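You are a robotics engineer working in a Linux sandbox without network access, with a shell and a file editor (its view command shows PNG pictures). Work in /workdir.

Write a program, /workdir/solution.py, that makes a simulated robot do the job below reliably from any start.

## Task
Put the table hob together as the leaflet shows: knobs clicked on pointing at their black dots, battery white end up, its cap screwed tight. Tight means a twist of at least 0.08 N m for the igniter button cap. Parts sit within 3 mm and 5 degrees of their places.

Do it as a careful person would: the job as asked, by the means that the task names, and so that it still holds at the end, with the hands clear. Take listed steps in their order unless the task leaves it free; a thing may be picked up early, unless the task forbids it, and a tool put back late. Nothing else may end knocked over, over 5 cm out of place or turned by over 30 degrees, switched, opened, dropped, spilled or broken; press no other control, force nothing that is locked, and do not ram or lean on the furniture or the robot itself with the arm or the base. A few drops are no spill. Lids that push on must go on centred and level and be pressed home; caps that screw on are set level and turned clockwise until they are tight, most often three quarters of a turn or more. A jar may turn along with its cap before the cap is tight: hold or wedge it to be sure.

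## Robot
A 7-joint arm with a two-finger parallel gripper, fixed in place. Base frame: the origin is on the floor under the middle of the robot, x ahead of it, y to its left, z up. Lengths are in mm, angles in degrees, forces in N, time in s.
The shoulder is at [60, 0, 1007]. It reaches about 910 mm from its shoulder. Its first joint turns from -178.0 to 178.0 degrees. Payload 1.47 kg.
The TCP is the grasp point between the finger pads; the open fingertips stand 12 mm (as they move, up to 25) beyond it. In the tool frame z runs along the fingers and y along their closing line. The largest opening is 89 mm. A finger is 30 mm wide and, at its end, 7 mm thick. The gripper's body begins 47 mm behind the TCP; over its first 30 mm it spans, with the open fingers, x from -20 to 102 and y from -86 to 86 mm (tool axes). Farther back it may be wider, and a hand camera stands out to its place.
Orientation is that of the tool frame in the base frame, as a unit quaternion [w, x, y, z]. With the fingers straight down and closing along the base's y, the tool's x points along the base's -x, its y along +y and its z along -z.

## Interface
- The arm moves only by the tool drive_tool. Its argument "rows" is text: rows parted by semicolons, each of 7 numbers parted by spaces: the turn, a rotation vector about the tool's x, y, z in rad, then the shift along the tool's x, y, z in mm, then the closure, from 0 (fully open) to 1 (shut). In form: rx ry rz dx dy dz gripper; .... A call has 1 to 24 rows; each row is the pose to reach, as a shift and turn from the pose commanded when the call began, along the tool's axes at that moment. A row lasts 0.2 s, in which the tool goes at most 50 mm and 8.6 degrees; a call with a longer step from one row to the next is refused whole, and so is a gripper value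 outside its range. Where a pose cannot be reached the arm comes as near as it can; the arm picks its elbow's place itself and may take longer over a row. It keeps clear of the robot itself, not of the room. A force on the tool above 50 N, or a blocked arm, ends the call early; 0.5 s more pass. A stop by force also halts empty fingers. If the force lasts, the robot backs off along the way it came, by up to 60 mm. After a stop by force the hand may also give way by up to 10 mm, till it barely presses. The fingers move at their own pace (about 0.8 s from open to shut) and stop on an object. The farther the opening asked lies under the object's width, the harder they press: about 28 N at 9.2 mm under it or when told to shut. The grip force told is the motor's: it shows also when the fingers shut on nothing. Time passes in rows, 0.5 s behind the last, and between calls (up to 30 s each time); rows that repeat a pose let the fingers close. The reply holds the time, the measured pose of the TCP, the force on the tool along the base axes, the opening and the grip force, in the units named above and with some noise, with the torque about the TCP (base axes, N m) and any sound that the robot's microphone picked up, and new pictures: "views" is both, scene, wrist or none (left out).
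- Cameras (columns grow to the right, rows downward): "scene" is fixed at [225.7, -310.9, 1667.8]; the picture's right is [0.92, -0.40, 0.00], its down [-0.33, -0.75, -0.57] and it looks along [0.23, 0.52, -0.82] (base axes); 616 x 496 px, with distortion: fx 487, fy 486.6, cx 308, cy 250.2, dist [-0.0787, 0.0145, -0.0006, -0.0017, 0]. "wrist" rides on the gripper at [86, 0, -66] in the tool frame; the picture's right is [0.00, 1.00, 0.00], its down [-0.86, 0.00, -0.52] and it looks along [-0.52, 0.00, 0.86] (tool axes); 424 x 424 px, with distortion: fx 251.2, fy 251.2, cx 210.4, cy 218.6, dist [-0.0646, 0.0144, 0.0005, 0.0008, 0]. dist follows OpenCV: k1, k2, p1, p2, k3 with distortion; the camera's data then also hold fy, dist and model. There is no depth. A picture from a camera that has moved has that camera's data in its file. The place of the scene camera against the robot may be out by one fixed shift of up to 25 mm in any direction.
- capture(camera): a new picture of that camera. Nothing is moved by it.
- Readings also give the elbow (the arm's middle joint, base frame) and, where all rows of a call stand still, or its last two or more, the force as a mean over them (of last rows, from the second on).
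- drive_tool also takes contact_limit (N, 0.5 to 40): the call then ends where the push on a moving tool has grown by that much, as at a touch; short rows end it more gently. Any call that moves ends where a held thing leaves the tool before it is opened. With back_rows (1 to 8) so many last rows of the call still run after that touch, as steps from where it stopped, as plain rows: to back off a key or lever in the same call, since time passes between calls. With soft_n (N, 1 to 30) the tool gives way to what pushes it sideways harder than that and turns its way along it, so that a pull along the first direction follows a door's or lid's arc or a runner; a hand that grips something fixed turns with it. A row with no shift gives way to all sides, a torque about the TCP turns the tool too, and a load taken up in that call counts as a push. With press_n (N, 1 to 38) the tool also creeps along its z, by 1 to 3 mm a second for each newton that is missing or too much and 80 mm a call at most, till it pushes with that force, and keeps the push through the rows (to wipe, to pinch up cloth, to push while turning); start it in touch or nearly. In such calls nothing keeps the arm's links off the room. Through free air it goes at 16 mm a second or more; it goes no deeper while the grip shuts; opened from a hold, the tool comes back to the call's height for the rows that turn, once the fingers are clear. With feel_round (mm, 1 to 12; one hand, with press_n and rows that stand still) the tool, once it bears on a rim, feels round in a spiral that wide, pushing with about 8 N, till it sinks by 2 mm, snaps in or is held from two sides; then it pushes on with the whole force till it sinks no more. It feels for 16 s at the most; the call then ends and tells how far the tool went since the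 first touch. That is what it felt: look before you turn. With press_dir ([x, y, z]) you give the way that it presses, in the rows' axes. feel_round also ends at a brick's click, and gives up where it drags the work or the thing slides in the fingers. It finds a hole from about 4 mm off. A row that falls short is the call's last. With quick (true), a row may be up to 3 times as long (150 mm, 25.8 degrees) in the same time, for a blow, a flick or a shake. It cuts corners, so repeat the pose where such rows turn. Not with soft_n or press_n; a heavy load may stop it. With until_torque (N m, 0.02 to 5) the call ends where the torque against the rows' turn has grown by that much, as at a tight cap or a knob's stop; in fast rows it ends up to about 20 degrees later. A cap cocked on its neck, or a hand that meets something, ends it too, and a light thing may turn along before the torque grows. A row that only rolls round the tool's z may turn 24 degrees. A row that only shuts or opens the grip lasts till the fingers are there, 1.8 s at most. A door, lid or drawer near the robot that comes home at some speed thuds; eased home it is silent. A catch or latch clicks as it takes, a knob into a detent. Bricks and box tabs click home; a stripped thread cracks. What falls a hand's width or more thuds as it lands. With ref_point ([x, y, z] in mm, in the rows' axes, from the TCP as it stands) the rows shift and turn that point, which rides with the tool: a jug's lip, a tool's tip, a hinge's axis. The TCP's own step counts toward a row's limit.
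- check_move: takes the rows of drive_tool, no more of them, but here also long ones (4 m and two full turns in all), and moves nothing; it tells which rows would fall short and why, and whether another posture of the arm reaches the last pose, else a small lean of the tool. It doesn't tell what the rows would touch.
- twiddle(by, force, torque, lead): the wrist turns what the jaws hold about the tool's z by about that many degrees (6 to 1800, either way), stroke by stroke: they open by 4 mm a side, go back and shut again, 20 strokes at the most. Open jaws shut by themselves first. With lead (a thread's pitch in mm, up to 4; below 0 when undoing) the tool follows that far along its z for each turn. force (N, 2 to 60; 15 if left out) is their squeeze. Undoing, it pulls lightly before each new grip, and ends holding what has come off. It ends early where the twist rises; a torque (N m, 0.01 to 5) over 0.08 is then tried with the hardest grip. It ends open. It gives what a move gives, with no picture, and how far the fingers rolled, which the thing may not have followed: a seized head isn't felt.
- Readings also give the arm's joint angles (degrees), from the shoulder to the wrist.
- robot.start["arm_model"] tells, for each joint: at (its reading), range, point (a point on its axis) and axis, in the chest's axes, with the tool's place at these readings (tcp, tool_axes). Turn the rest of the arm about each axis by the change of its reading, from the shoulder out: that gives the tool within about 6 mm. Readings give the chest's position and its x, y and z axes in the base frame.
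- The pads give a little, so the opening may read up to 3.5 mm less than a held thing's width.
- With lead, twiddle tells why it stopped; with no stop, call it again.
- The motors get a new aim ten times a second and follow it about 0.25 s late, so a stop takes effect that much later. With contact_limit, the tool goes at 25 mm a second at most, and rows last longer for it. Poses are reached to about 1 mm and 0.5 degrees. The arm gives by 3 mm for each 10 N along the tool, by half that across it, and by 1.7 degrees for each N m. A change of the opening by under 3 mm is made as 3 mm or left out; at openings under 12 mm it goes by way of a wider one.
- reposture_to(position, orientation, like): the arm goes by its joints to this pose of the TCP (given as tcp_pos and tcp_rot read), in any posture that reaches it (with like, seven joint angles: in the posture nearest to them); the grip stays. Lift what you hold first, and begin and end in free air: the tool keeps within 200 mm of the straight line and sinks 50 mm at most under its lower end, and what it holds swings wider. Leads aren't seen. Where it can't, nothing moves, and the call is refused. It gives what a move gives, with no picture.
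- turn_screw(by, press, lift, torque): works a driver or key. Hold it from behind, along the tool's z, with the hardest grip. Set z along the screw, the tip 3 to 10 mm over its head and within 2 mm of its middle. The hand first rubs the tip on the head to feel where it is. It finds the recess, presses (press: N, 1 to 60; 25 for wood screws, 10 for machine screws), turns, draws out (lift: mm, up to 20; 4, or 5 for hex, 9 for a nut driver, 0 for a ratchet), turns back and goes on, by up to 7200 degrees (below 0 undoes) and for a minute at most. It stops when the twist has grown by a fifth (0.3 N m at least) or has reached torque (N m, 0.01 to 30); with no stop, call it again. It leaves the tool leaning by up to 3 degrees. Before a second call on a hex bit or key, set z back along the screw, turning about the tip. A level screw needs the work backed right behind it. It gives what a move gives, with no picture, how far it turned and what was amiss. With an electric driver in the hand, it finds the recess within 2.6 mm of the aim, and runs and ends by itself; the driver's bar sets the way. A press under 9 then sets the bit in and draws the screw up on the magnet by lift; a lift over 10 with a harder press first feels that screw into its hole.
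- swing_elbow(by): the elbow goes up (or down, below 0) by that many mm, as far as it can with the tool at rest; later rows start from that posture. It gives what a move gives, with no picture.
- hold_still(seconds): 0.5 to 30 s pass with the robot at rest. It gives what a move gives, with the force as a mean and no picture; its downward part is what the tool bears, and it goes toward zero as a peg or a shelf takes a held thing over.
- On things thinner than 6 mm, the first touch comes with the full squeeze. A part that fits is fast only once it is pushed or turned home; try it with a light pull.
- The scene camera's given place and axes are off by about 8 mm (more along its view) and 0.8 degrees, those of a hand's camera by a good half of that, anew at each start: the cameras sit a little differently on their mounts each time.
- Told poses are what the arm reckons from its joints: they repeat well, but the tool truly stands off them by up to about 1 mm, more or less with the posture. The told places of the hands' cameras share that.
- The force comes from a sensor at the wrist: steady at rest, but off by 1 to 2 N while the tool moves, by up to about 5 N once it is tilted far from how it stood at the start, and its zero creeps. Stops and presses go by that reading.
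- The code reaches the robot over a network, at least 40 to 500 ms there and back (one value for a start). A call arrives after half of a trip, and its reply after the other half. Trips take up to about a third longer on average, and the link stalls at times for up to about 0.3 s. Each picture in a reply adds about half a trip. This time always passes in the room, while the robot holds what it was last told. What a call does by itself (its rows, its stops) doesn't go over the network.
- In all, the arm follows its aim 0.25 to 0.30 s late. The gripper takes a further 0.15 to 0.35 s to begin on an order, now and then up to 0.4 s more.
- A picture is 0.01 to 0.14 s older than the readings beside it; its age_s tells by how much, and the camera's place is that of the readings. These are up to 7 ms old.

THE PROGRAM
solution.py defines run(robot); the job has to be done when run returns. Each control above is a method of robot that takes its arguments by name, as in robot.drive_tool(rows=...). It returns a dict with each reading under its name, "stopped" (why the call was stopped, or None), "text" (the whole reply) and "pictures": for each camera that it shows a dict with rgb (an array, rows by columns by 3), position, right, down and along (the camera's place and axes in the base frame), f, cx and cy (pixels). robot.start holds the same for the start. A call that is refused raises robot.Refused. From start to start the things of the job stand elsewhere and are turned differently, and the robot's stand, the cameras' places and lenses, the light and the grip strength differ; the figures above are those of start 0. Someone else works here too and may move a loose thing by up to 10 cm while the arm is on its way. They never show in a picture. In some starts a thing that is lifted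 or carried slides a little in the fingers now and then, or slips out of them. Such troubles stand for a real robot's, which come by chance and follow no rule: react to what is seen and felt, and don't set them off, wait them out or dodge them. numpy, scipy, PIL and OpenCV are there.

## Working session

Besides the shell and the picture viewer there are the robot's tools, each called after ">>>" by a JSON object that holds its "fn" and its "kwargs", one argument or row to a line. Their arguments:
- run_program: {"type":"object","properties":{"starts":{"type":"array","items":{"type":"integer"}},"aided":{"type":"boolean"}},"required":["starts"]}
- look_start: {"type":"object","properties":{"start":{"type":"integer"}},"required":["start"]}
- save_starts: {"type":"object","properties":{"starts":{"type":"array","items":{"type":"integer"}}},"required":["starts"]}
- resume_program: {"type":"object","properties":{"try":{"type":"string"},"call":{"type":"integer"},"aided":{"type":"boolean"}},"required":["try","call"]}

Start 0 reads:
time_s: 0.0
tcp_pos: [78.6, 407.7, 1066.6]
tcp_rot: [-0.002, 0.0, 1.0, 0.001]
ft_force: [0.0, 0.0, 0.0]
wrist_torque: [0.0, 0.0, 0.0]
gripper_width: 88.8
finger_force: 0.1
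joint angles: [87.1, -13.9, 0.1, 115.2, 0.3, 78.6, -92.8]
elbow: [59.1, -19.0, 1304.1]
chest position: [-0.1, -0.1, 1007.1]
chest axes: [[1.0, 0.0, 0.0], [0.0, 1.0, 0.0], [0.0, 0.0, 1.0]]
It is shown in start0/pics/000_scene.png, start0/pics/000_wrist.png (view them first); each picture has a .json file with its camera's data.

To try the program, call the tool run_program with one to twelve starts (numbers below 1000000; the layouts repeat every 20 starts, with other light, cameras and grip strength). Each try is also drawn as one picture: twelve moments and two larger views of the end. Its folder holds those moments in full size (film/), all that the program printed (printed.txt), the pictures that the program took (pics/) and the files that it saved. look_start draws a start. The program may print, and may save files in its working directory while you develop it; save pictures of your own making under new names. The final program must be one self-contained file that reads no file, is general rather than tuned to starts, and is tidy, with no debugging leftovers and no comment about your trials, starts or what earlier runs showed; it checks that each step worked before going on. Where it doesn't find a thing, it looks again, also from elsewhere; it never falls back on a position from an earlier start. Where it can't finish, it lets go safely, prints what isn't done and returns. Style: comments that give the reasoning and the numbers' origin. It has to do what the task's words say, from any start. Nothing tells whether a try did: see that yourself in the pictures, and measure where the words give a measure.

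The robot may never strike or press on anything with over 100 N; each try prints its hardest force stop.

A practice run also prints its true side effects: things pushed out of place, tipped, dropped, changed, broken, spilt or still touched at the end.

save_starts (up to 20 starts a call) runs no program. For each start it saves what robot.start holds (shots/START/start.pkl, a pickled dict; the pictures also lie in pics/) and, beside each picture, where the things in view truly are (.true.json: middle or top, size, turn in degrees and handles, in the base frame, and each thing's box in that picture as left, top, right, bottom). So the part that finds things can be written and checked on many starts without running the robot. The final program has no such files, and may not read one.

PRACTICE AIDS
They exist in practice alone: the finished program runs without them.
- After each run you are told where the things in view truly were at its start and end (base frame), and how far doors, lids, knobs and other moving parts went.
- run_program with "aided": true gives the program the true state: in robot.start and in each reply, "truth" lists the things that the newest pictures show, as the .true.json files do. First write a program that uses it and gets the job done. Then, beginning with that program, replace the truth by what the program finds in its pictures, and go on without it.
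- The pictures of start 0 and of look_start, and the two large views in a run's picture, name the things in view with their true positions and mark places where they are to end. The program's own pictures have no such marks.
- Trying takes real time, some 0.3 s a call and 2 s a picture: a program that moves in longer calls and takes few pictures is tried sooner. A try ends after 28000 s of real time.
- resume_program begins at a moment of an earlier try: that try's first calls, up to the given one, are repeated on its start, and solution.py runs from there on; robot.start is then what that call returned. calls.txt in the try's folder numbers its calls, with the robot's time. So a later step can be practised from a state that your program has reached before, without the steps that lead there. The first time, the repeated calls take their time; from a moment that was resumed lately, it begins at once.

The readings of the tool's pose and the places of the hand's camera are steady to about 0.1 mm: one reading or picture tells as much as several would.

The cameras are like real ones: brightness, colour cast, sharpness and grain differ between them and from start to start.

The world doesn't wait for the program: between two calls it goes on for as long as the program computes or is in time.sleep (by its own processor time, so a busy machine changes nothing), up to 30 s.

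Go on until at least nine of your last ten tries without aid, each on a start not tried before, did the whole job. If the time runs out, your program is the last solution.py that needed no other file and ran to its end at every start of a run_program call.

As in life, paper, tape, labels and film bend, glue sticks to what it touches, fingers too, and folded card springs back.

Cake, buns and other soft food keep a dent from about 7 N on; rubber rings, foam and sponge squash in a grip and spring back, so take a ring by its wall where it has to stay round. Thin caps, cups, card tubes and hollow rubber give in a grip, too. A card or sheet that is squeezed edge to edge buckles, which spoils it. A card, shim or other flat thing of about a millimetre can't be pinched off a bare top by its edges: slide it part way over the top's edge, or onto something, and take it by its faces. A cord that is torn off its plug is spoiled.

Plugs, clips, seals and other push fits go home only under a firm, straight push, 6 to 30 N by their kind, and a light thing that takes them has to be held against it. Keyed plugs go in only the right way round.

```bash
cd /workdir; ls -laR . | head -50; cat start0/pics/*.json; nproc; free -g; python3 -c "import cv2, scipy, numpy; print(cv2.__version__, scipy.__version__, numpy.__version__)"; pip list 2>/dev/null
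```

```text
.:
total 16
drwxr-xr-x  4 agent agent 4096 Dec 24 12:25 .
drwxr-xr-x 22 root  root  4096 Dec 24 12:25 ..
drwxr-xr-x  2 agent agent 4096 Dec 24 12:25 pics
drwxr-xr-x  3 agent agent 4096 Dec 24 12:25 start0

./pics:
total 8
drwxr-xr-x 2 agent agent 4096 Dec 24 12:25 .
drwxr-xr-x 4 agent agent 4096 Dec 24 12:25 ..

./start0:
total 12
drwxr-xr-x 3 agent agent 4096 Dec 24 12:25 .
drwxr-xr-x 4 agent agent 4096 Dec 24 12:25 ..
drwxr-xr-x 2 agent agent 4096 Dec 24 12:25 pics

./start0/pics:
total 700
drwxr-xr-x 2 agent agent   4096 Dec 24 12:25 .
drwxr-xr-x 3 agent agent   4096 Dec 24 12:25 ..
-rw-r--r-- 1 agent agent    277 Jan  1  1970 000_scene.json
-rw-r--r-- 1 agent agent 412193 Jan  1  1970 000_scene.png
-rw-r--r-- 1 agent agent    270 Jan  1  1970 000_wrist.json
-rw-r--r-- 1 agent agent 282868 Jan  1  1970 000_wrist.png
{"position": [225.7, -310.9, 1667.8], "right": [0.9163, -0.4005, 0.0], "down": [-0.3298, -0.7546, -0.5673], "along": [0.2272, 0.5198, -0.8235], "f": 487.0, "cx": 308.0, "cy": 250.2, "fy": 486.6, "dist": [-0.0787, 0.0145, -0.0006, -0.0017, 0], "model": "radial", "age_s": 0.028}{"position": [-7.5, 407.3, 1133.5], "right": [0.0003, 1.0, 0.0015], "down": [0.8582, -0.0011, 0.5133], "along": [0.5133, 0.0012, -0.8582], "f": 251.2, "cx": 210.4, "cy": 218.6, "fy": 251.2, "dist": [-0.0646, 0.0144, 0.0005, 0.0008, 0], "model": "radial", "age_s": 0.037}2
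               total        used        free      shared  buff/cache   available
Mem:               3           0           3           0           0           3
Swap:              0           0           0
4.12.0 1.16.1 2.3.5
```

View /workdir/start0/pics/000_scene.png

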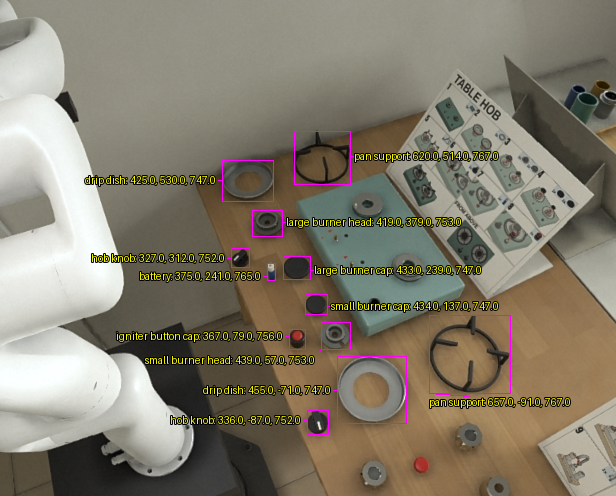

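View /workdir/start0/pics/000_wrist.png

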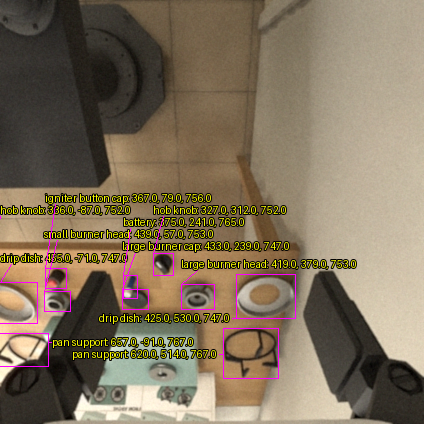

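>>> {"fn": "save_starts", "kwargs": {
  "starts": [0,1,2,3,4,5,6,7,8,9,10,11,12,13,14,15,16,17,18,19]
}}

```text
shots/0: start.pkl, pics/000_scene.true.json, pics/000_wrist.true.json
shots/1: start.pkl, pics/000_scene.true.json, pics/000_wrist.true.json
shots/2: start.pkl, pics/000_scene.true.json, pics/000_wrist.true.json
shots/3: start.pkl, pics/000_scene.true.json, pics/000_wrist.true.json
shots/4: start.pkl, pics/000_scene.true.json, pics/000_wrist.true.json
shots/5: start.pkl, pics/000_scene.true.json, pics/000_wrist.true.json
shots/6: start.pkl, pics/000_scene.true.json, pics/000_wrist.true.json
shots/7: start.pkl, pics/000_scene.true.json, pics/000_wrist.true.json
shots/8: start.pkl, pics/000_scene.true.json, pics/000_wrist.true.json
shots/9: start.pkl, pics/000_scene.true.json, pics/000_wrist.true.json
shots/10: start.pkl, pics/000_scene.true.json, pics/000_wrist.true.json
shots/11: start.pkl, pics/000_scene.true.json, pics/000_wrist.true.json
shots/12: start.pkl, pics/000_scene.true.json, pics/000_wrist.true.json
shots/13: start.pkl, pics/000_scene.true.json, pics/000_wrist.true.json
shots/14: start.pkl, pics/000_scene.true.json, pics/000_wrist.true.json
shots/15: start.pkl, pics/000_scene.true.json, pics/000_wrist.true.json
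shots/16: start.pkl, pics/000_scene.true.json, pics/000_wrist.true.json
shots/17: start.pkl, pics/000_scene.true.json, pics/000_wrist.true.json
shots/18: start.pkl, pics/000_scene.true.json, pics/000_wrist.true.json
shots/19: start.pkl, pics/000_scene.true.json, pics/000_wrist.true.json
```

>>> {"fn": "look_start", "kwargs": {
  "start": 1
}}

```text
time_s: 0.0
tcp_pos: [385.9, -73.9, 1086.8]
tcp_rot: [0.0, 0.0, 1.0, 0.0]
ft_force: [0.0, 0.0, 0.0]
wrist_torque: [0.0, 0.0, 0.0]
gripper_width: 88.8
finger_force: 0.1
joint angles: [-99.8, -61.1, 46.7, 119.4, 41.7, 106.6, 121.7]
elbow: [138.0, 229.0, 1180.0]
chest position: [0.0, -0.1, 1007.1]
chest axes: [[1.0, -0.0004, 0.0], [0.0004, 1.0, 0.0], [0.0, 0.0, 1.0]]
pictures: runs/002_start1/pics/000_scene.png, runs/002_start1/pics/000_wrist.png
```

```bash
cd /workdir; ls shots/0 shots/0/pics; cat shots/0/pics/000_scene.true.json; echo; python3 -c "
import pickle
d=pickle.load(open('shots/0/start.pkl','rb'))
for k,v in d.items():
    if k=='pictures':
        for c,p in v.items(): print(c,{a:(b if a!='rgb' else b.shape) for a,b in p.items()})
    else: print(k,v)
"
```

```text
shots/0:
pics
start.pkl

shots/0/pics:
000_scene.json
000_scene.png
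000_scene.true.json
000_wrist.json
000_wrist.png
000_wrist.true.json
{"time_s": 0.0, "things": [{"name": "drip dish", "centre": [425.0, 530.0, 747.0], "size": [128.0, 128.0, 15.0], "yaw": 80.0, "tilt": 0, "foot_top_z": [740.0, 755.0], "box": [222, 160, 273, 201]}, {"name": "large burner head", "centre": [419.0, 379.0, 753.0], "size": [72.0, 72.0, 26.0], "yaw": -121.0, "tilt": 0, "foot_top_z": [740.0, 766.0], "box": [252, 210, 282, 236]}, {"name": "large burner cap", "centre": [433.0, 239.0, 747.0], "size": [58.0, 58.0, 13.0], "yaw": -177.0, "tilt": 0, "foot_top_z": [740.0, 753.0], "box": [283, 256, 310, 279]}, {"name": "pan support", "centre": [620.0, 514.0, 767.0], "size": [142.0, 142.0, 54.0], "yaw": 121.0, "tilt": 0, "foot_top_z": [740.0, 794.0], "box": [294, 131, 350, 184]}, {"name": "drip dish", "centre": [455.0, -71.0, 747.0], "size": [128.0, 128.0, 15.0], "yaw": -173.0, "tilt": 0, "foot_top_z": [740.0, 755.0], "box": [337, 356, 406, 423]}, {"name": "small burner head", "centre": [439.0, 57.0, 753.0], "size": [58.0, 58.0, 26.0], "yaw": 10.0, "tilt": 0, "foot_top_z": [740.0, 766.0], "box": [321, 322, 350, 349]}, {"name": "small burner cap", "centre": [434.0, 137.0, 747.0], "size": [44.0, 44.0, 13.0], "yaw": -143.0, "tilt": 0, "foot_top_z": [740.0, 753.0], "box": [305, 294, 327, 314]}, {"name": "pan support", "centre": [657.0, -91.0, 767.0], "size": [142.0, 142.0, 54.0], "yaw": -172.0, "tilt": 0, "foot_top_z": [740.0, 794.0], "box": [429, 315, 510, 393]}, {"name": "battery", "centre": [375.0, 241.0, 765.0], "size": [14.0, 14.0, 50.0], "yaw": -175.0, "tilt": 0, "foot_top_z": [740.0, 790.0], "box": [267, 263, 275, 280]}, {"name": "hob knob", "centre": [327.0, 312.0, 752.0], "size": [38.0, 38.0, 23.0], "yaw": 118.0, "tilt": 0, "foot_top_z": [740.0, 763.0], "box": [231,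 248, 249, 267]}, {"name": "hob knob", "centre": [336.0, -87.0, 752.0], "size": [38.0, 38.0, 23.0], "yaw": 171.0, "tilt": 0, "foot_top_z": [740.0, 763.0], "box": [307, 410, 328, 434]}, {"name": "igniter button cap", "centre": [367.0, 79.0, 756.0], "size": [30.0, 30.0, 32.0], "yaw": -72.0, "tilt": 0, "foot_top_z": [740.0, 772.0], "box": [289, 329, 305, 349]}]}
stopped None
text time_s: 0.0
tcp_pos: [78.6, 407.7, 1066.6]
tcp_rot: [-0.002, 0.0, 1.0, 0.001]
ft_force: [0.0, 0.0, 0.0]
wrist_torque: [0.0, 0.0, 0.0]
gripper_width: 88.8
finger_force: 0.1
joint angles: [87.1, -13.9, 0.1, 115.2, 0.3, 78.6, -92.8]
elbow: [59.1, -19.0, 1304.1]
chest position: [-0.1, -0.1, 1007.1]
chest axes: [[1.0, 0.0, 0.0], [0.0, 1.0, 0.0], [0.0, 0.0, 1.0]]
time_s 0.0
tcp_pos [78.6, 407.7, 1066.6]
tcp_rot [-0.002, 0.0, 1.0, 0.001]
ft_force [0.0, 0.0, 0.0]
wrist_torque [0.0, 0.0, 0.0]
gripper_width 88.8
finger_force 0.1
joint angles [87.1, -13.9, 0.1, 115.2, 0.3, 78.6, -92.8]
elbow [59.1, -19.0, 1304.1]
chest position [-0.1, -0.1, 1007.1]
chest axes [[1.0, 0.0, 0.0], [0.0, 1.0, 0.0], [0.0, 0.0, 1.0]]
scene {'position': array([ 225.7, -310.9, 1667.8]), 'right': array([ 0.9163, -0.4005,  0.    ]), 'down': array([-0.3298, -0.7546, -0.5673]), 'along': array([ 0.2272,  0.5198, -0.8235]), 'f': 487.0, 'cx': 308.0, 'cy': 250.2, 'fy': 486.6, 'dist': array([-0.0787,  0.0145, -0.0006, -0.0017,  0.    ]), 'model': 'radial', 'age_s': 0.028, 'rgb': (496, 616, 3)}
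wrist {'position': array([  -7.5,  407.3, 1133.5]), 'right': array([3.0e-04, 1.0e+00, 1.5e-03]), 'down': array([ 0.8582, -0.0011,  0.5133]), 'along': array([ 0.5133,  0.0012, -0.8582]), 'f': 251.2, 'cx': 210.4, 'cy': 218.6, 'fy': 251.2, 'dist': array([-0.0646,  0.0144,  0.0005,  0.0008,  0.    ]), 'model': 'radial', 'age_s': 0.037, 'rgb': (424, 424, 3)}
arm_model {'at': [87.15, -13.91, 0.09, 115.16, 0.28, 78.65, -92.81], 'range': [[-175.0, 175.0], [-116.0, 118.0], [-175.0, 175.0], [-3.0, 181.0], [-175.0, 175.0], [-95.0, 178.0], [-175.0, 175.0]], 'point': [[60.0, 0.0, 0.0], [60.0, 0.0, 0.0], [56.5, -70.3, 284.4], [58.9, -19.4, 297.0], [75.9, 331.2, 306.2], [75.9, 331.2, 306.2], [79.2, 407.3, 209.3]], 'axis': [[0.0, 0.0, 1.0], [-0.9988, 0.0498, 0.0], [-0.012, -0.2401, 0.9707], [-0.9988, 0.0483, -0.0004], [0.0474, 0.9796, -0.1952], [-0.9988, 0.0492, 0.0044], [-0.0043, 0.0019, -1.0]], 'slides': [False, False, False, False, False, False, False], 'tcp': [78.6, 407.6, 59.5], 'tool_axes': [[-1.0, 0.0002, 0.0043], [0.0002, 1.0, 0.0019], [-0.0043, 0.0019, -1.0]]}
```

View /workdir/runs/002_start1/pics/000_scene.png

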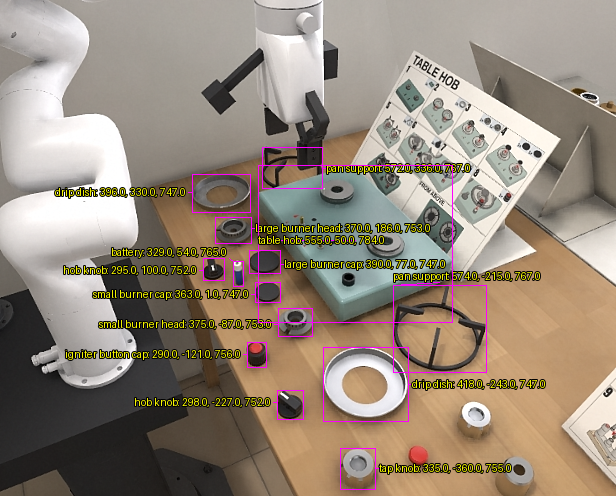

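```bash
cd /workdir; mkdir -p v; cat > mont.py <<'E'
import pickle, numpy as np, cv2, json
for k in range(0,20,6):
    ims=[]
    for s in range(k,k+6):
        if s<20:
            d=pickle.load(open(f'shots/{s}/start.pkl','rb'))
            im=d['pictures']['scene']['rgb'][:,:,::-1].copy()
            cv2.putText(im,str(s),(10,30),0,1,(0,0,255),2)
        else: im=np.zeros_like(ims[0])
        ims.append(im)
    cv2.imwrite(f'v/m{k}.png',np.vstack([np.hstack(ims[:3]),np.hstack(ims[3:])]))
for s in range(20):
    d=pickle.load(open(f'shots/{s}/start.pkl','rb'))
    print(s,d['tcp_pos'],d['tcp_rot'],d['joint angles'],d['pictures']['scene']['position'],d['pictures']['scene']['f'],d['pictures']['wrist']['f'],d['chest position'])
    T={}
    for c in ('scene','wrist'):
        for t in json.load(open(f'shots/{s}/pics/000_{c}.true.json'))['things']:
            T[(t['name'],tuple(t['centre']))]=t
    print('   ', '; '.join(f"{t['name']} {[int(x) for x in t['centre']]} {t['yaw']:.0f}" for t in T.values()))
E
python3 mont.py
```

```text
0 [78.6, 407.7, 1066.6] [-0.002, 0.0, 1.0, 0.001] [87.1, -13.9, 0.1, 115.2, 0.3, 78.6, -92.8] [ 225.7 -310.9 1667.8] 487.0 251.2 [-0.1, -0.1, 1007.1]
    drip dish [425, 530, 747] 80; large burner head [419, 379, 753] -121; large burner cap [433, 239, 747] -177; pan support [620, 514, 767] 121; drip dish [455, -71, 747] -173; small burner head [439, 57, 753] 10; small burner cap [434, 137, 747] -143; pan support [657, -91, 767] -172; battery [375, 241, 765] -175; hob knob [327, 312, 752] 118; hob knob [336, -87, 752] 171; igniter button cap [367, 79, 756] -72
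1 [385.9, -73.9, 1086.8] [0.0, 0.0, 1.0, 0.0] [-99.8, -61.1, 46.7, 119.4, 41.7, 106.6, 121.7] [ 124.  -635.5 1459.1] 538.7 251.2 [0.0, -0.1, 1007.1]
    drip dish [396, 330, 747] -176; large burner head [370, 186, 753] -117; large burner cap [390, 77, 747] 176; pan support [572, 336, 767] -99; drip dish [418, -243, 747] -177; small burner head [375, -87, 753] -58; small burner cap [363, 1, 747] 172; pan support [574, -215, 767] -91; battery [329, 54, 765] 179; hob knob [295, 100, 752] 170; hob knob [298, -227, 752] 22; igniter button cap [290, -121, 756] -92; table hob [555, 50, 784] -90; tap knob [335, -360, 755] 180
2 [450.4, 105.8, 1027.5] [0.0, 0.001, 1.0, 0.0] [57.0, -18.3, -36.6, 121.6, -11.2, 73.6, -155.0] [ 391.3 -474.4 1642.9] 472.9 251.2 [-0.1, -0.0, 1007.2]
    drip dish [449, 422, 747] 93; large burner head [470, 293, 753] -109; large burner cap [457, 118, 747] 176; pan support [631, 374, 767] -90; drip dish [558, -162, 747] 179; small burner head [390, -225, 753] 90; small burner cap [431, 43, 747] -174; pan support [800, -259, 767] -63; battery [439, 220, 765] -101; hob knob [381, 222, 752] -3; hob knob [505, -20, 752] -88; igniter button cap [457, -120, 756] 14; table hob [655, 100, 784] -90
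3 [296.8, 317.4, 1075.7] [0.0, 0.0, 1.0, 0.0] [52.0, -16.0, 1.1, 115.6, 0.3, 80.4, -127.0] [ 254.5 -353.9 1653.5] 471.8 251.2 [-0.1, -0.0, 1007.0]
    drip dish [462, 422, 747] -178; large burner head [292, 212, 753] 92; large burner cap [386, 265, 747] 16; pan support [617, 413, 767] -91; drip dish [395, -134, 747] -172; small burner head [389, 95, 753] 83; small burner cap [388, 7, 747] -177; pan support [610, -118, 767] 88; battery [268, 146, 765] 36; hob knob [331, 353, 752] -83; hob knob [323, -19, 752] 56; igniter button cap [323, 71, 756] 170; table hob [555, 150, 784] -90
4 [524.9, -99.0, 1015.0] [0.0, 0.0, 1.0, 0.0] [-114.4, -45.2, 77.1, 106.3, 43.8, 87.3, 135.1] [  -95.6 -1251.6  1887.5] 612.5 251.2 [-0.2, 0.0, 1007.2]
    drip dish [402, 304, 747] 178; large burner head [374, 143, 753] -124; large burner cap [355, 35, 747] 119; pan support [587, 287, 767] -100; drip dish [426, -275, 747] -176; small burner head [384, -139, 753] -72; small burner cap [349, -44, 747] 170; pan support [600, -275, 767] 170; battery [289, 6, 765] 90; hob knob [294, 297, 752] 5; hob knob [288, -221, 752] -108; igniter button cap [305, -127, 756] -57; table hob [555, 0, 784] -90; leaflet [817, -10, 873] -88; tap knob [520, -425, 755] 180; red index cap [420, -430, 748] 180
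5 [416.2, 310.4, 1050.1] [0.0, 0.0, 1.0, 0.0] [40.7, -1.4, 0.4, 104.8, 0.0, 76.6, -138.9] [ 209.3 -348.2 1688.2] 470.1 251.2 [-0.2, -0.1, 1007.0]
    drip dish [405, 425, 747] 180; large burner head [317, 301, 753] 90; large burner cap [361, 200, 747] 164; pan support [583, 453, 767] -43; drip dish [361, -135, 747] -172; small burner head [386, 0, 753] -67; small burner cap [369, 113, 747] -25; pan support [572, -154, 767] -178; battery [312, 135, 765] 10; hob knob [292, 396, 752] -168; hob knob [298, -1, 752] 133; igniter button cap [289, 63, 756] 162; table hob [555, 150, 784] -90
6 [415.4, 75.3, 1068.2] [0.0, 0.002, 1.0, 0.0] [84.5, -43.5, -49.9, 120.2, -31.7, 91.1, -136.7] [ -246.3 -1103.5  1803.8] 612.5 251.2 [0.0, 0.0, 1007.0]
    drip dish [392, 429, 747] 164; large burner head [341, 272, 753] -91; large burner cap [384, 175, 747] 169; pan support [571, 420, 767] -94; drip dish [438, -135, 747] 16; small burner head [367, 14, 753] -59; small burner cap [362, 99, 747] -89; pan support [687, -174, 767] 85; battery [283, 97, 765] 162; hob knob [265, 366, 752] 54; hob knob [295, -162, 752] 172; igniter button cap [268, -9, 756] -6; table hob [555, 150, 784] -90
7 [118.3, 387.5, 1025.6] [-0.001, 0.0, 1.0, 0.001] [81.2, -16.8, 0.1, 124.5, 0.2, 72.2, -98.8] [  48.5 -543.6 1428.9] 551.7 251.2 [-0.1, 0.1, 1006.9]
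    drip dish [455, 422, 747] 173; large burner head [325, 270, 753] -56; large burner cap [378, 172, 747] 178; pan support [681, 451, 767] -151; drip dish [426, -126, 747] -91; small burner head [393, -8, 753] 96; small burner cap [363, 73, 747] 34; pan support [612, -132, 767] -99; battery [289, 117, 765] -75; hob knob [342, 481, 752] 162; hob knob [306, -67, 752] 26; igniter button cap [288, 17, 756] 146
8 [159.4, 388.2, 1035.7] [0.0, 0.001, 1.0, 0.0] [75.9, -15.1, -0.2, 121.3, -0.1, 73.9, -104.2] [ 210.5 -539.3 1451.5] 520.8 251.2 [-0.1, 0.1, 1007.0]
    drip dish [476, 439, 747] -180; large burner head [429, 295, 753] 83; large burner cap [392, 200, 747] -154; pan support [650, 419, 767] -84; drip dish [455, -125, 747] 180; small burner head [430, 7, 753] -60; small burner cap [428, 107, 747] 173; pan support [616, -135, 767] -80; battery [357, 91, 765] -69; hob knob [367, 387, 752] -22; hob knob [359, -65, 752] -120; igniter button cap [352, 35, 756] 60
9 [385.5, -71.0, 1071.3] [0.001, 0.001, 1.0, -0.001] [-33.1, -29.8, 15.8, 126.4, 7.8, 82.5, 159.7] [ 344.1  240.  1834.9] 395.4 251.2 [-0.0, 0.1, 1006.9]
    drip dish [535, 436, 747] -178; large burner head [463, 296, 753] -3; large burner cap [442, 191, 747] -172; pan support [713, 440, 767] -95; drip dish [550, -132, 747] -89; small burner head [397, -131, 753] -179; small burner cap [442, 105, 747] 162; pan support [715, -146, 767] -82; battery [387, 256, 765] 92; hob knob [402, 490, 752] -14; hob knob [412, -62, 752] -107; igniter button cap [451, 3, 756] 39; tap knob [435, -260, 755] 180; red index cap [520, -280, 748] 180; tap knob [620, -275, 755] 180
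10 [454.0, -89.6, 1013.5] [0.0, 0.0, 1.0, 0.0] [-40.6, -15.7, 25.0, 123.9, 6.9, 70.6, 161.2] [ 253.3  243.4 1766.9] 439.0 251.2 [-0.0, -0.0, 1007.1]
    drip dish [364, 335, 747] 70; large burner head [375, 134, 753] -111; large burner cap [339, 23, 747] 172; pan support [581, 274, 767] 6; drip dish [407, -264, 747] 177; small burner head [367, -138, 753] -175; small burner cap [375, -50, 747] 180; pan support [690, -283, 767] -100; battery [271, -26, 765] 44; hob knob [307, 201, 752] -54; hob knob [279, -195, 752] -11; igniter button cap [284, -98, 756] -33; table hob [555, 0, 784] -90; leaflet [785, 29, 873] -90; tap knob [335, -410, 755] 180; tap knob [520, -425, 755] 180
11 [363.0, 146.7, 1060.5] [0.0, 0.0, 1.0, 0.0] [68.4, -34.1, -31.7, 127.1, -17.3, 83.2, -136.5] [  77.3 -649.9 1386.3] 572.6 251.2 [-0.0, 0.0, 1007.0]
    drip dish [356, 414, 747] 97; large burner head [355, 212, 753] -2; large burner cap [371, 123, 747] -177; pan support [601, 417, 767] -123; drip dish [402, -170, 747] 180; small burner head [377, -46, 753] -69; small burner cap [337, 37, 747] -168; pan support [579, -202, 767] -104; battery [313, 132, 765] 118; hob knob [302, 297, 752] -60; hob knob [293, -184, 752] 93; igniter button cap [299, -82, 756] -32; table hob [555, 100, 784] -90
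12 [435.4, 163.0, 1059.5] [-0.001, 0.001, 1.0, 0.0] [92.3, -27.8, -55.1, 114.9, -22.7, 82.6, -136.3] [ 185.2 -660.7 1410.7] 540.9 251.2 [0.3, -0.0, 1007.0]
    drip dish [515, 330, 747] -170; large burner head [440, 190, 753] -10; large burner cap [436, 81, 747] 180; pan support [691, 331, 767] -93; drip dish [557, -255, 747] -174; small burner head [437, -94, 753] -87; small burner cap [488, -3, 747] -116; pan support [756, -249, 767] -103; battery [391, 1, 765] 140; hob knob [391, 307, 752] -85; hob knob [388, -194, 752] 136; igniter button cap [373, -65, 756] -80; table hob [655, 50, 784] -90
13 [481.9, -85.1, 1055.0] [0.0, 0.0, 1.0, 0.0] [-54.6, -12.6, 38.8, 112.6, 8.0, 77.4, 161.8] [ -50.3 -641.3 1406.5] 593.8 251.2 [0.1, 0.0, 1006.9]
    drip dish [337, 347, 747] -68; large burner head [368, 198, 753] -118; large burner cap [369, 92, 747] 175; pan support [629, 347, 767] -160; drip dish [420, -228, 747] 176; small burner head [379, -95, 753] -8; small burner cap [364, 15, 747] -169; pan support [596, -235, 767] -22; battery [266, 163, 765] -12; hob knob [280, 220, 752] 17; hob knob [306, -184, 752] -148; igniter button cap [297, 34, 756] -159; table hob [555, 50, 784] -90; tap knob [520, -375, 755] 180; red index cap [420, -380, 748] 180; tap knob [335, -360, 755] 180
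14 [172.2, 351.4, 1056.0] [0.0, 0.0, 1.0, -0.001] [71.7, -21.4, 0.5, 123.5, 0.2, 77.9, -107.9] [  49.3 -488.8 1475.2] 523.0 251.2 [-0.1, 0.0, 1006.9]
    drip dish [375, 397, 747] -71; large burner head [373, 245, 753] -127; large burner cap [334, 129, 747] 176; pan support [552, 381, 767] -1; drip dish [408, -178, 747] 178; small burner head [385, -53, 753] -68; small burner cap [382, 42, 747] 167; pan support [578, -180, 767] 84; battery [327, 53, 765] -119; hob knob [267, 270, 752] -145; hob knob [287, -154, 752] -65; igniter button cap [280, -22, 756] 140
15 [427.9, 204.2, 1020.0] [0.001, 0.001, 1.0, 0.001] [67.1, -13.7, -34.5, 119.9, -8.1, 71.5, -144.1] [ 261.5 -519.3 1471.3] 496.9 251.2 [-0.1, 0.1, 1007.0]
    drip dish [409, 473, 747] 178; large burner head [373, 338, 753] -115; large burner cap [380, 234, 747] -160; pan support [591, 491, 767] 41; drip dish [463, -92, 747] 147; small burner head [287, 110, 753] 180; small burner cap [364, 103, 747] -162; pan support [685, -101, 767] -85; battery [324, 175, 765] 93; hob knob [307, 360, 752] -92; hob knob [333, 21, 752] -98; igniter button cap [337, -90, 756] -162; table hob [555, 200, 784] -90; leaflet [830, 232, 873] -90
16 [447.1, 99.6, 1100.7] [0.001, 0.0, 1.0, 0.001] [89.2, -33.2, -54.5, 109.1, -26.4, 91.4, -141.1] [ -45.  -387.4 1712.6] 480.7 251.2 [0.1, -0.2, 1007.0]
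    drip dish [678, -59, 747] 134; large burner head [536, -136, 753] -152; large burner cap [450, -184, 747] 134; pan support [862, -221, 767] -167; drip dish [255, -439, 747] 126; small burner head [328, -323, 753] -97; small burner cap [393, -249, 747] 147; pan support [376, -564, 767] -136; battery [433, -117, 765] -121; hob knob [505, -71, 752] -100; hob knob [206, -321, 752] 146; igniter button cap [310, -209, 756] 55
17 [462.2, 267.3, 1007.1] [0.0, 0.001, 1.0, 0.0] [29.0, 1.2, 4.6, 108.9, -0.1, 69.9, -146.2] [ 292.  -735.3 1406.1] 520.5 251.2 [0.0, 0.1, 1007.0]
    drip dish [409, 343, 747] -172; large burner head [332, 179, 753] -115; large burner cap [389, 83, 747] -177; pan support [609, 344, 767] 105; drip dish [405, -247, 747] -10; small burner head [352, -105, 753] -41; small burner cap [373, 11, 747] -180; pan support [710, -265, 767] 76; battery [283, 77, 765] -83; hob knob [290, 319, 752] 37; hob knob [289, -249, 752] -100; igniter button cap [301, 5, 756] -129; table hob [555, 50, 784] -90
18 [467.1, 30.2, 1083.2] [0.001, 0.0, 1.0, 0.0] [84.9, -36.6, -58.5, 110.3, -30.6, 90.7, -148.2] [  89.1 -929.9 2104.1] 612.5 251.2 [-0.0, 0.0, 1006.9]
    drip dish [443, 434, 747] 82; large burner head [473, 288, 753] -115; large burner cap [485, 185, 747] -177; pan support [656, 424, 767] -94; drip dish [568, -138, 747] -170; small burner head [489, -3, 753] -75; small burner cap [492, 107, 747] -167; pan support [767, -157, 767] -65; battery [418, 106, 765] -170; hob knob [382, 261, 752] 46; hob knob [405, -107, 752] 23; igniter button cap [408, 4, 756] -57; table hob [655, 150, 784] -90; tap knob [435, -260, 755] 180
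19 [387.4, 57.1, 1094.9] [0.0, 0.0, 1.0, 0.0] [78.3, -46.2, -42.9, 120.2, -29.6, 96.2, -138.0] [ 404.7 -677.8 1394.4] 544.1 251.2 [0.1, 0.1, 1007.0]
    drip dish [522, 405, 747] 73; large burner head [521, 234, 753] -124; large burner cap [520, 133, 747] 175; pan support [748, 393, 767] 89; drip dish [553, -175, 747] 176; small burner head [534, -40, 753] -60; small burner cap [516, 48, 747] -178; pan support [762, -210, 767] 6; battery [452, 119, 765] 171; hob knob [429, 194, 752] -72; hob knob [449, -62, 752] 97; igniter button cap [455, 1, 756] -160
```

View /workdir/v/m0.png

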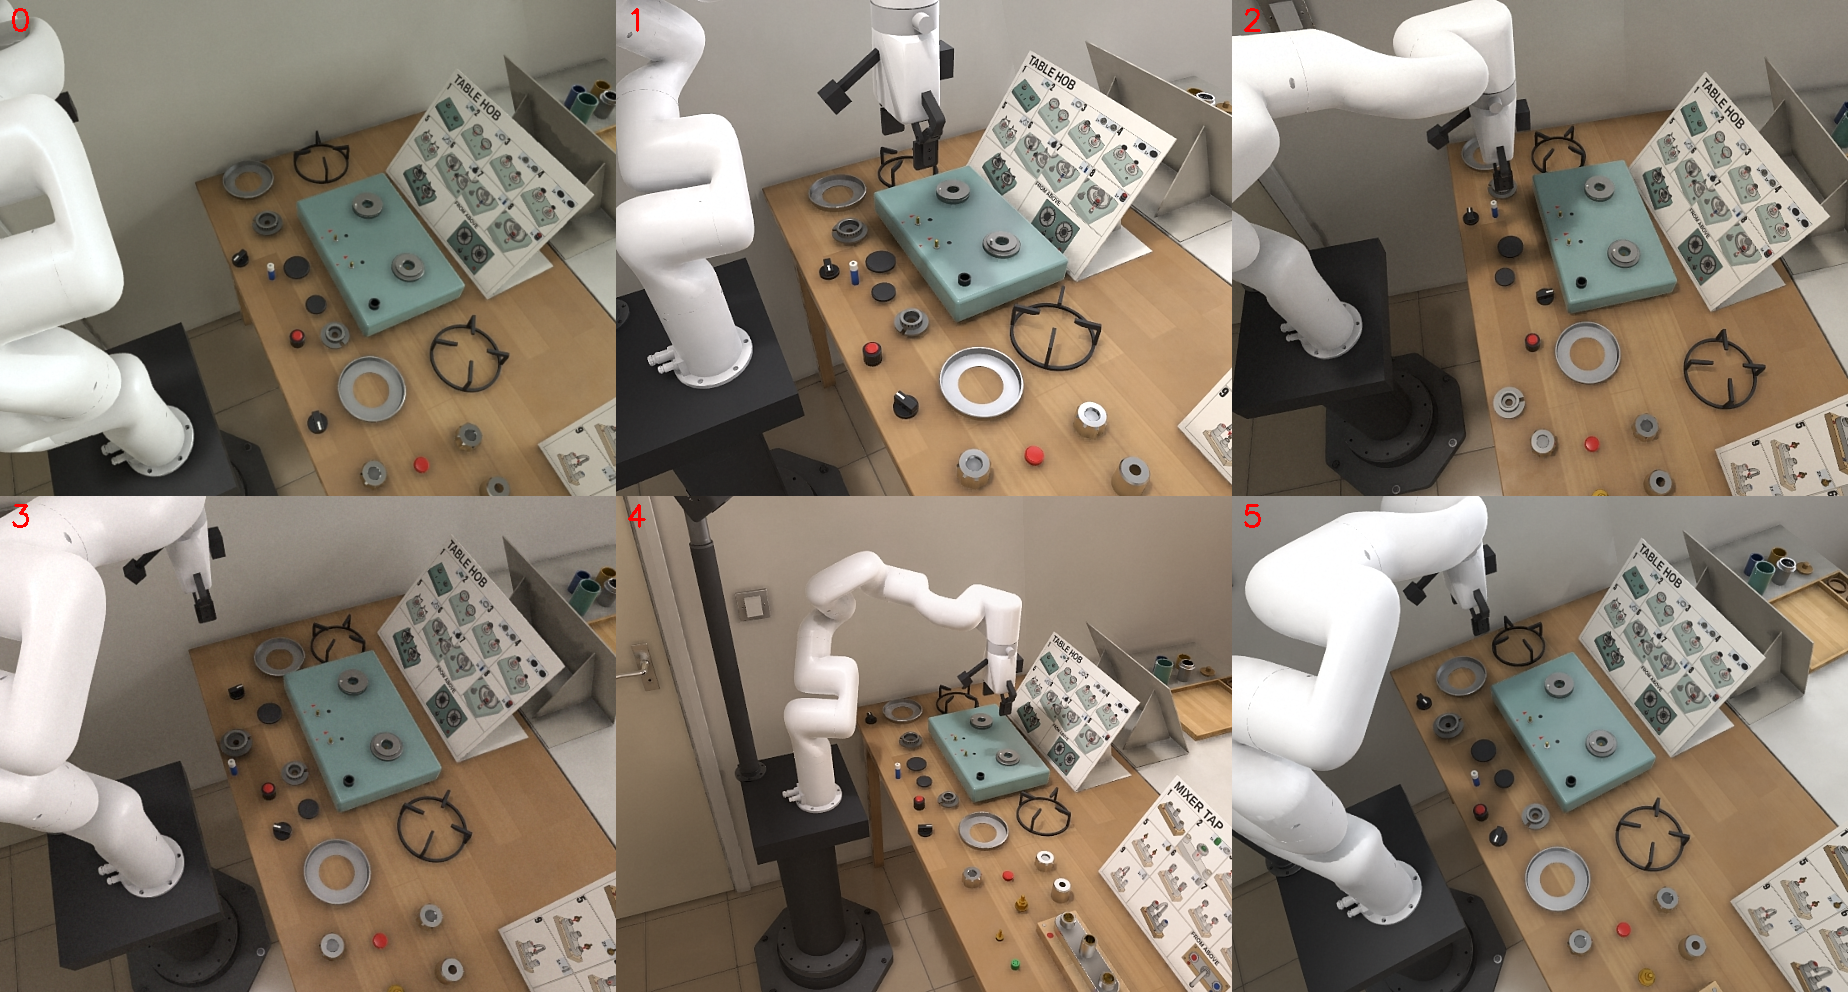

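View /workdir/v/m6.png

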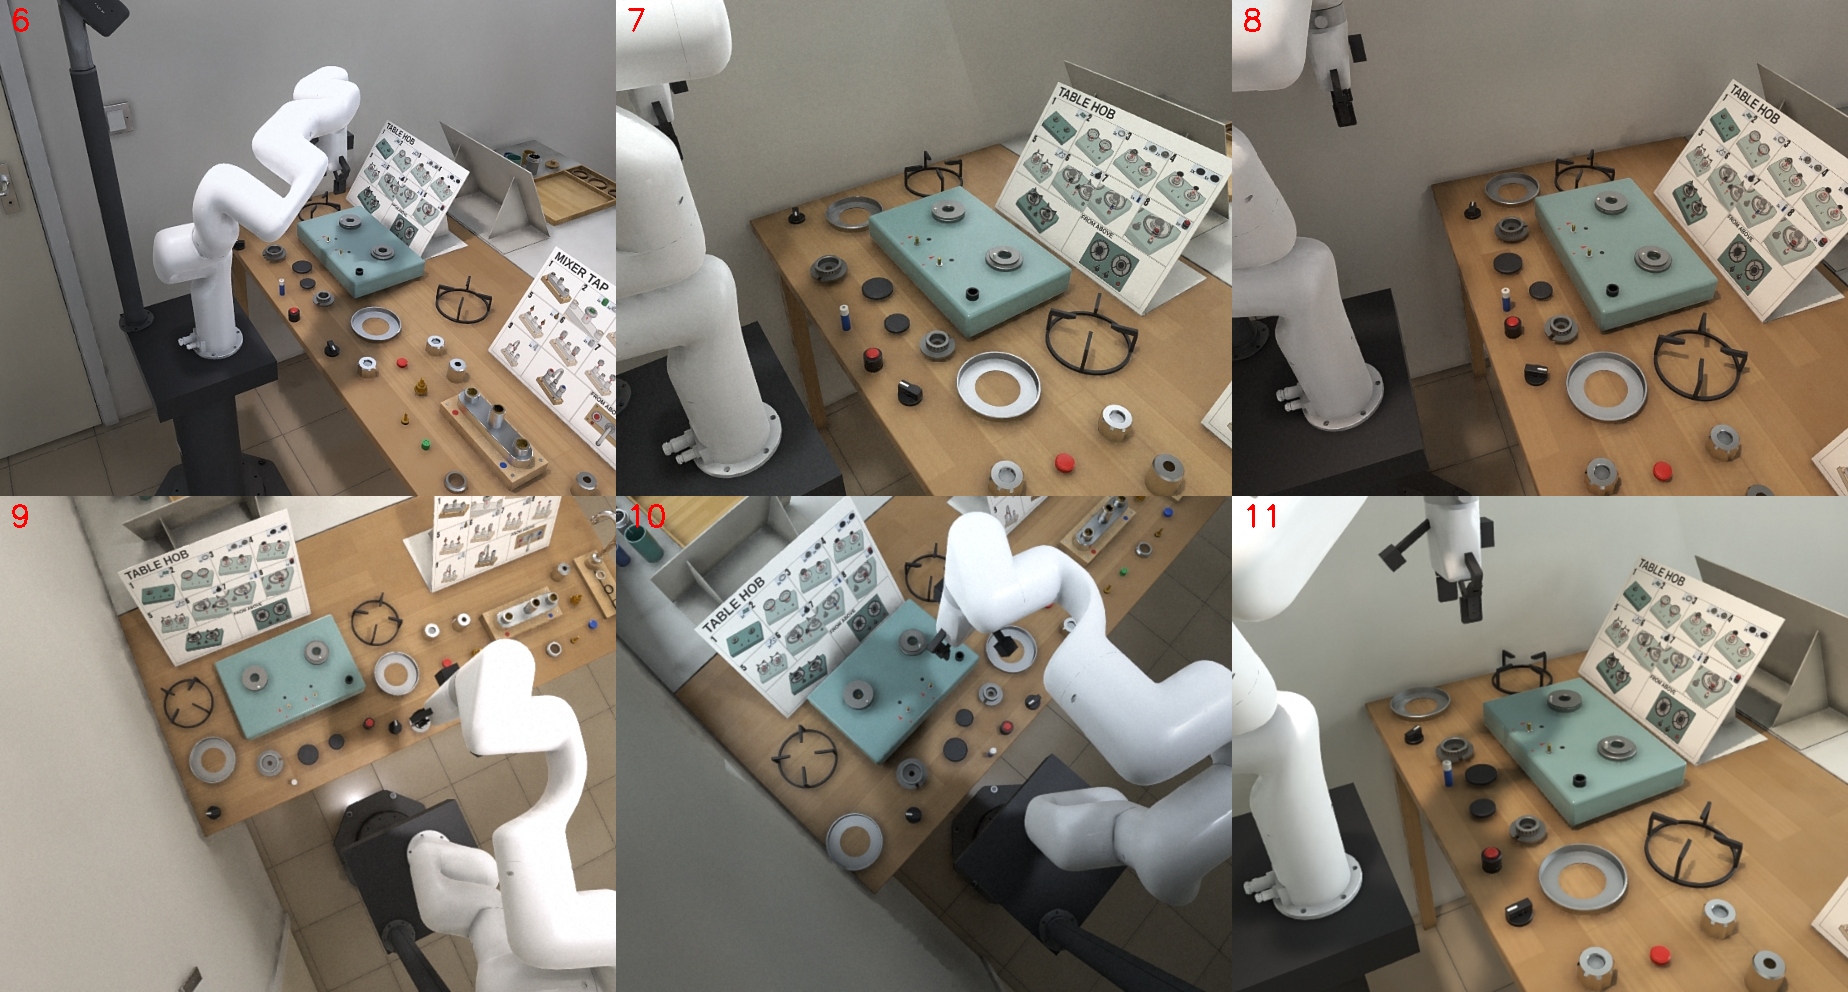

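View /workdir/v/m12.png

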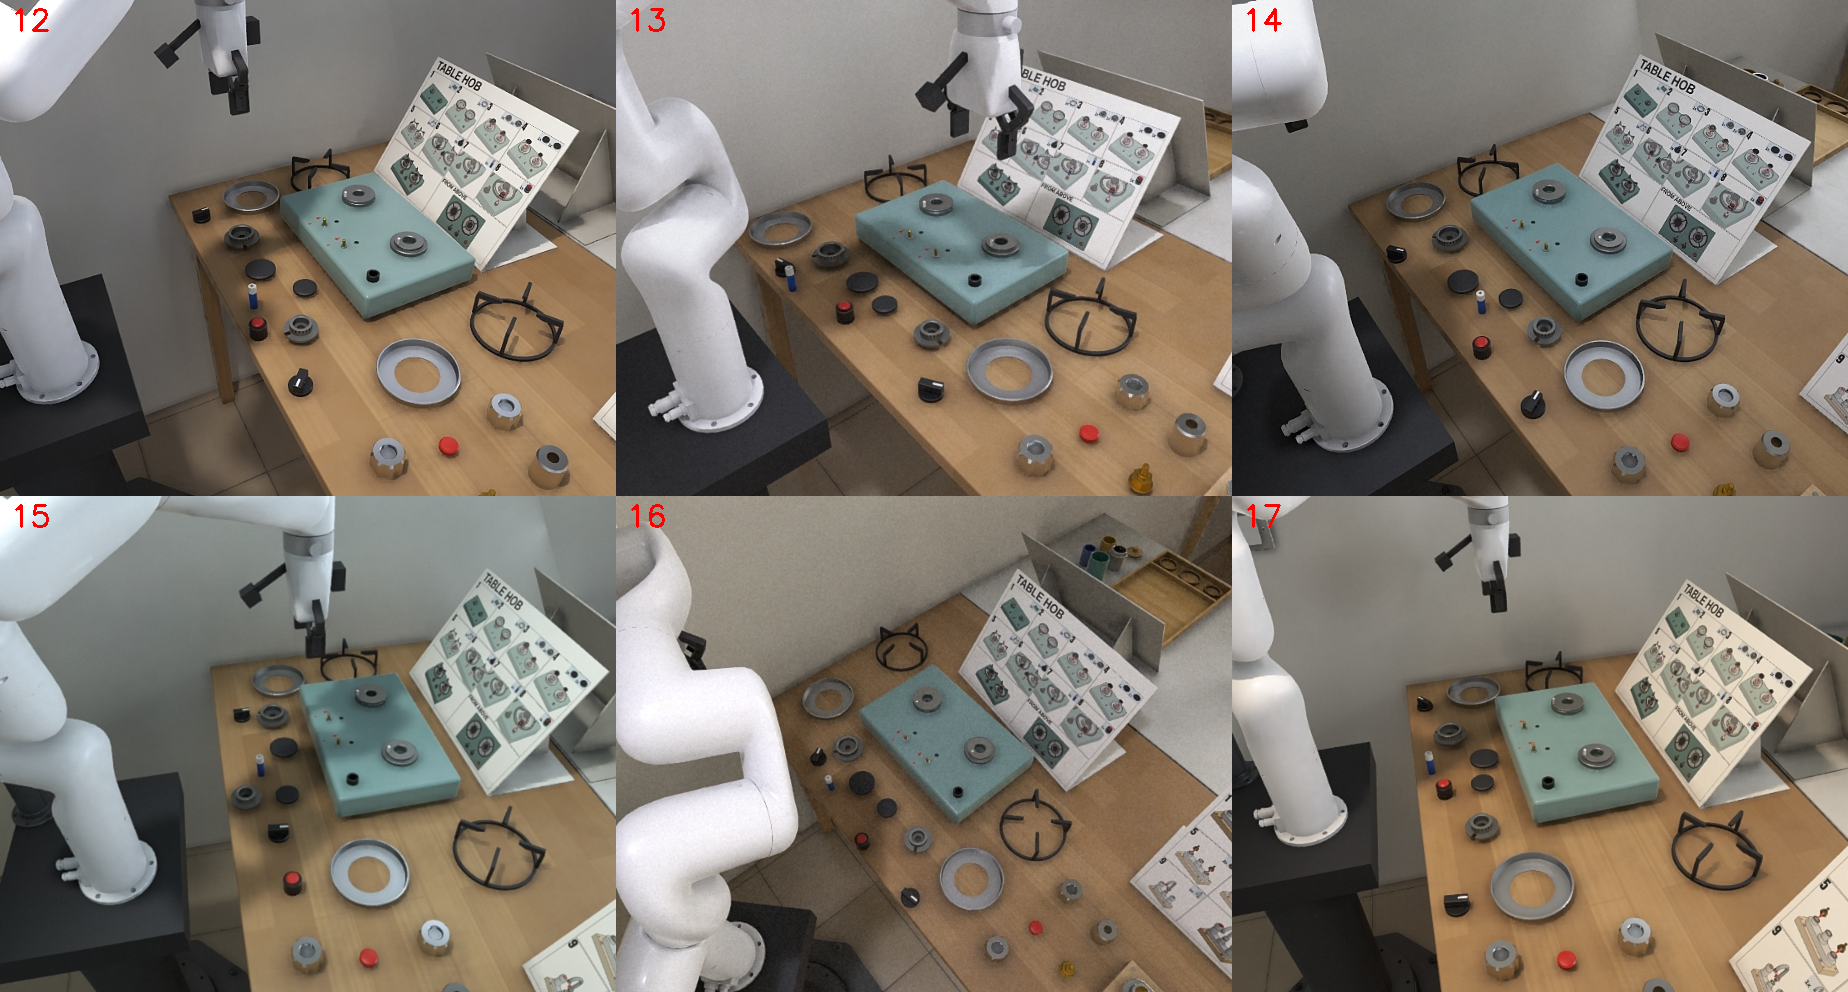

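```bash
cd /workdir; cat shots/4/pics/000_scene.true.json | python3 -m json.tool --compact | tr '{' '\n' | grep -E "hob\"|leaflet"; cat > base.py <<'E'
import numpy as np, cv2, pickle, json
from scipy.spatial.transform import Rotation as Rot
CAM_P=np.array([86.,0,-66]); 
def down(yaw, pitch=0):
    R0=np.diag([-1.,1,-1])
    return Rot.from_euler('z',yaw,degrees=True).as_matrix()@Rot.from_euler('y',-pitch,degrees=True).as_matrix()@R0
class Arm:
    def __init__(s,robot):
        s.r=robot; s.last=robot.start; s.g=0.; s.n=0
    @property
    def p(s): return np.array(s.last['tcp_pos'],float)
    @property
    def R(s):
        w,x,y,z=s.last['tcp_rot']; return Rot.from_quat([x,y,z,w]).as_matrix()
    def drive(s,rows,**k):
        t=';'.join(' '.join(f'{v:.5f}' for v in r) for r in rows)
        s.last=s.r.drive_tool(rows=t,**k); return s.last
    def move(s,p,R=None,g=None,step=45,**k):
        if g is not None: s.g=g
        if R is None: R=s.R
        for _ in range(4):
            d=s.R.T@(np.array(p,float)-s.p); rv=Rot.from_matrix(s.R.T@R).as_rotvec()
            n=int(max(1,np.ceil(np.linalg.norm(d)/step),np.ceil(np.degrees(np.linalg.norm(rv))/8)))
            m=min(n,24)
            s.drive([[*(rv*i/n),*(d*i/n),s.g] for i in range(1,m+1)],**k)
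            if s.last['stopped']: print('STOP',s.last['stopped']); break
            if n<=24: break
        return s.last
    def snap(s,name,cam='wrist'):
        r=s.r.capture(camera=cam)
        pic=r['pictures'][cam]
        pickle.dump(dict(pic=pic,truth=r.get('truth'),tcp=s.p,R=s.R,j=s.last.get('joint angles')),open(f'{name}.pkl','wb'))
        return pic
    def look(s,target,dist,yaw,pitch=0,**k):
        R=down(yaw,pitch); al=R@np.array([-0.515,0,0.857])
        c=np.array(target,float)-al*dist
        s.move(c-R@CAM_P,R,**k)
E
cat base.py > solution.py; cat >> solution.py <<'E'
def run(robot):
    a=Arm(robot)
    print(robot.start.get('truth'))
    a.move([450,0,1000],down(0)); print(a.last['text'])
    a.look([790,-10,873],330,0,25); print(a.last['text']); a.snap('leaf_all')
    for j,(x,z) in enumerate([(812,950),(775,880),(745,820)]):
        for i,y in enumerate([140,40,-60,-160]):
            a.look([x,y,z],185 if j<2 else 200,0,20); a.snap(f'leaf_{j}{i}'); print(j,i,a.p,a.last['stopped'])
    a.move([500,0,1000],down(0))
    a.look([555,0,800],330,0,-31); a.snap('hob_top')
E
```

```text
"name":"table hob","centre":[555.0,0.0,784.0],"size":[350.0,230.0,88.0],"yaw":-90.0,"tilt":0,"foot_top_z":[740.0,828.0],"box":[312,208,434,306]},
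"name":"leaflet","centre":[817.0,-10.0,873.0],"size":[420.0,193.0,265.0],"yaw":-88.0,"tilt":0,"foot_top_z":[740.0,1005.0],"box":[390,135,524,297]},
```

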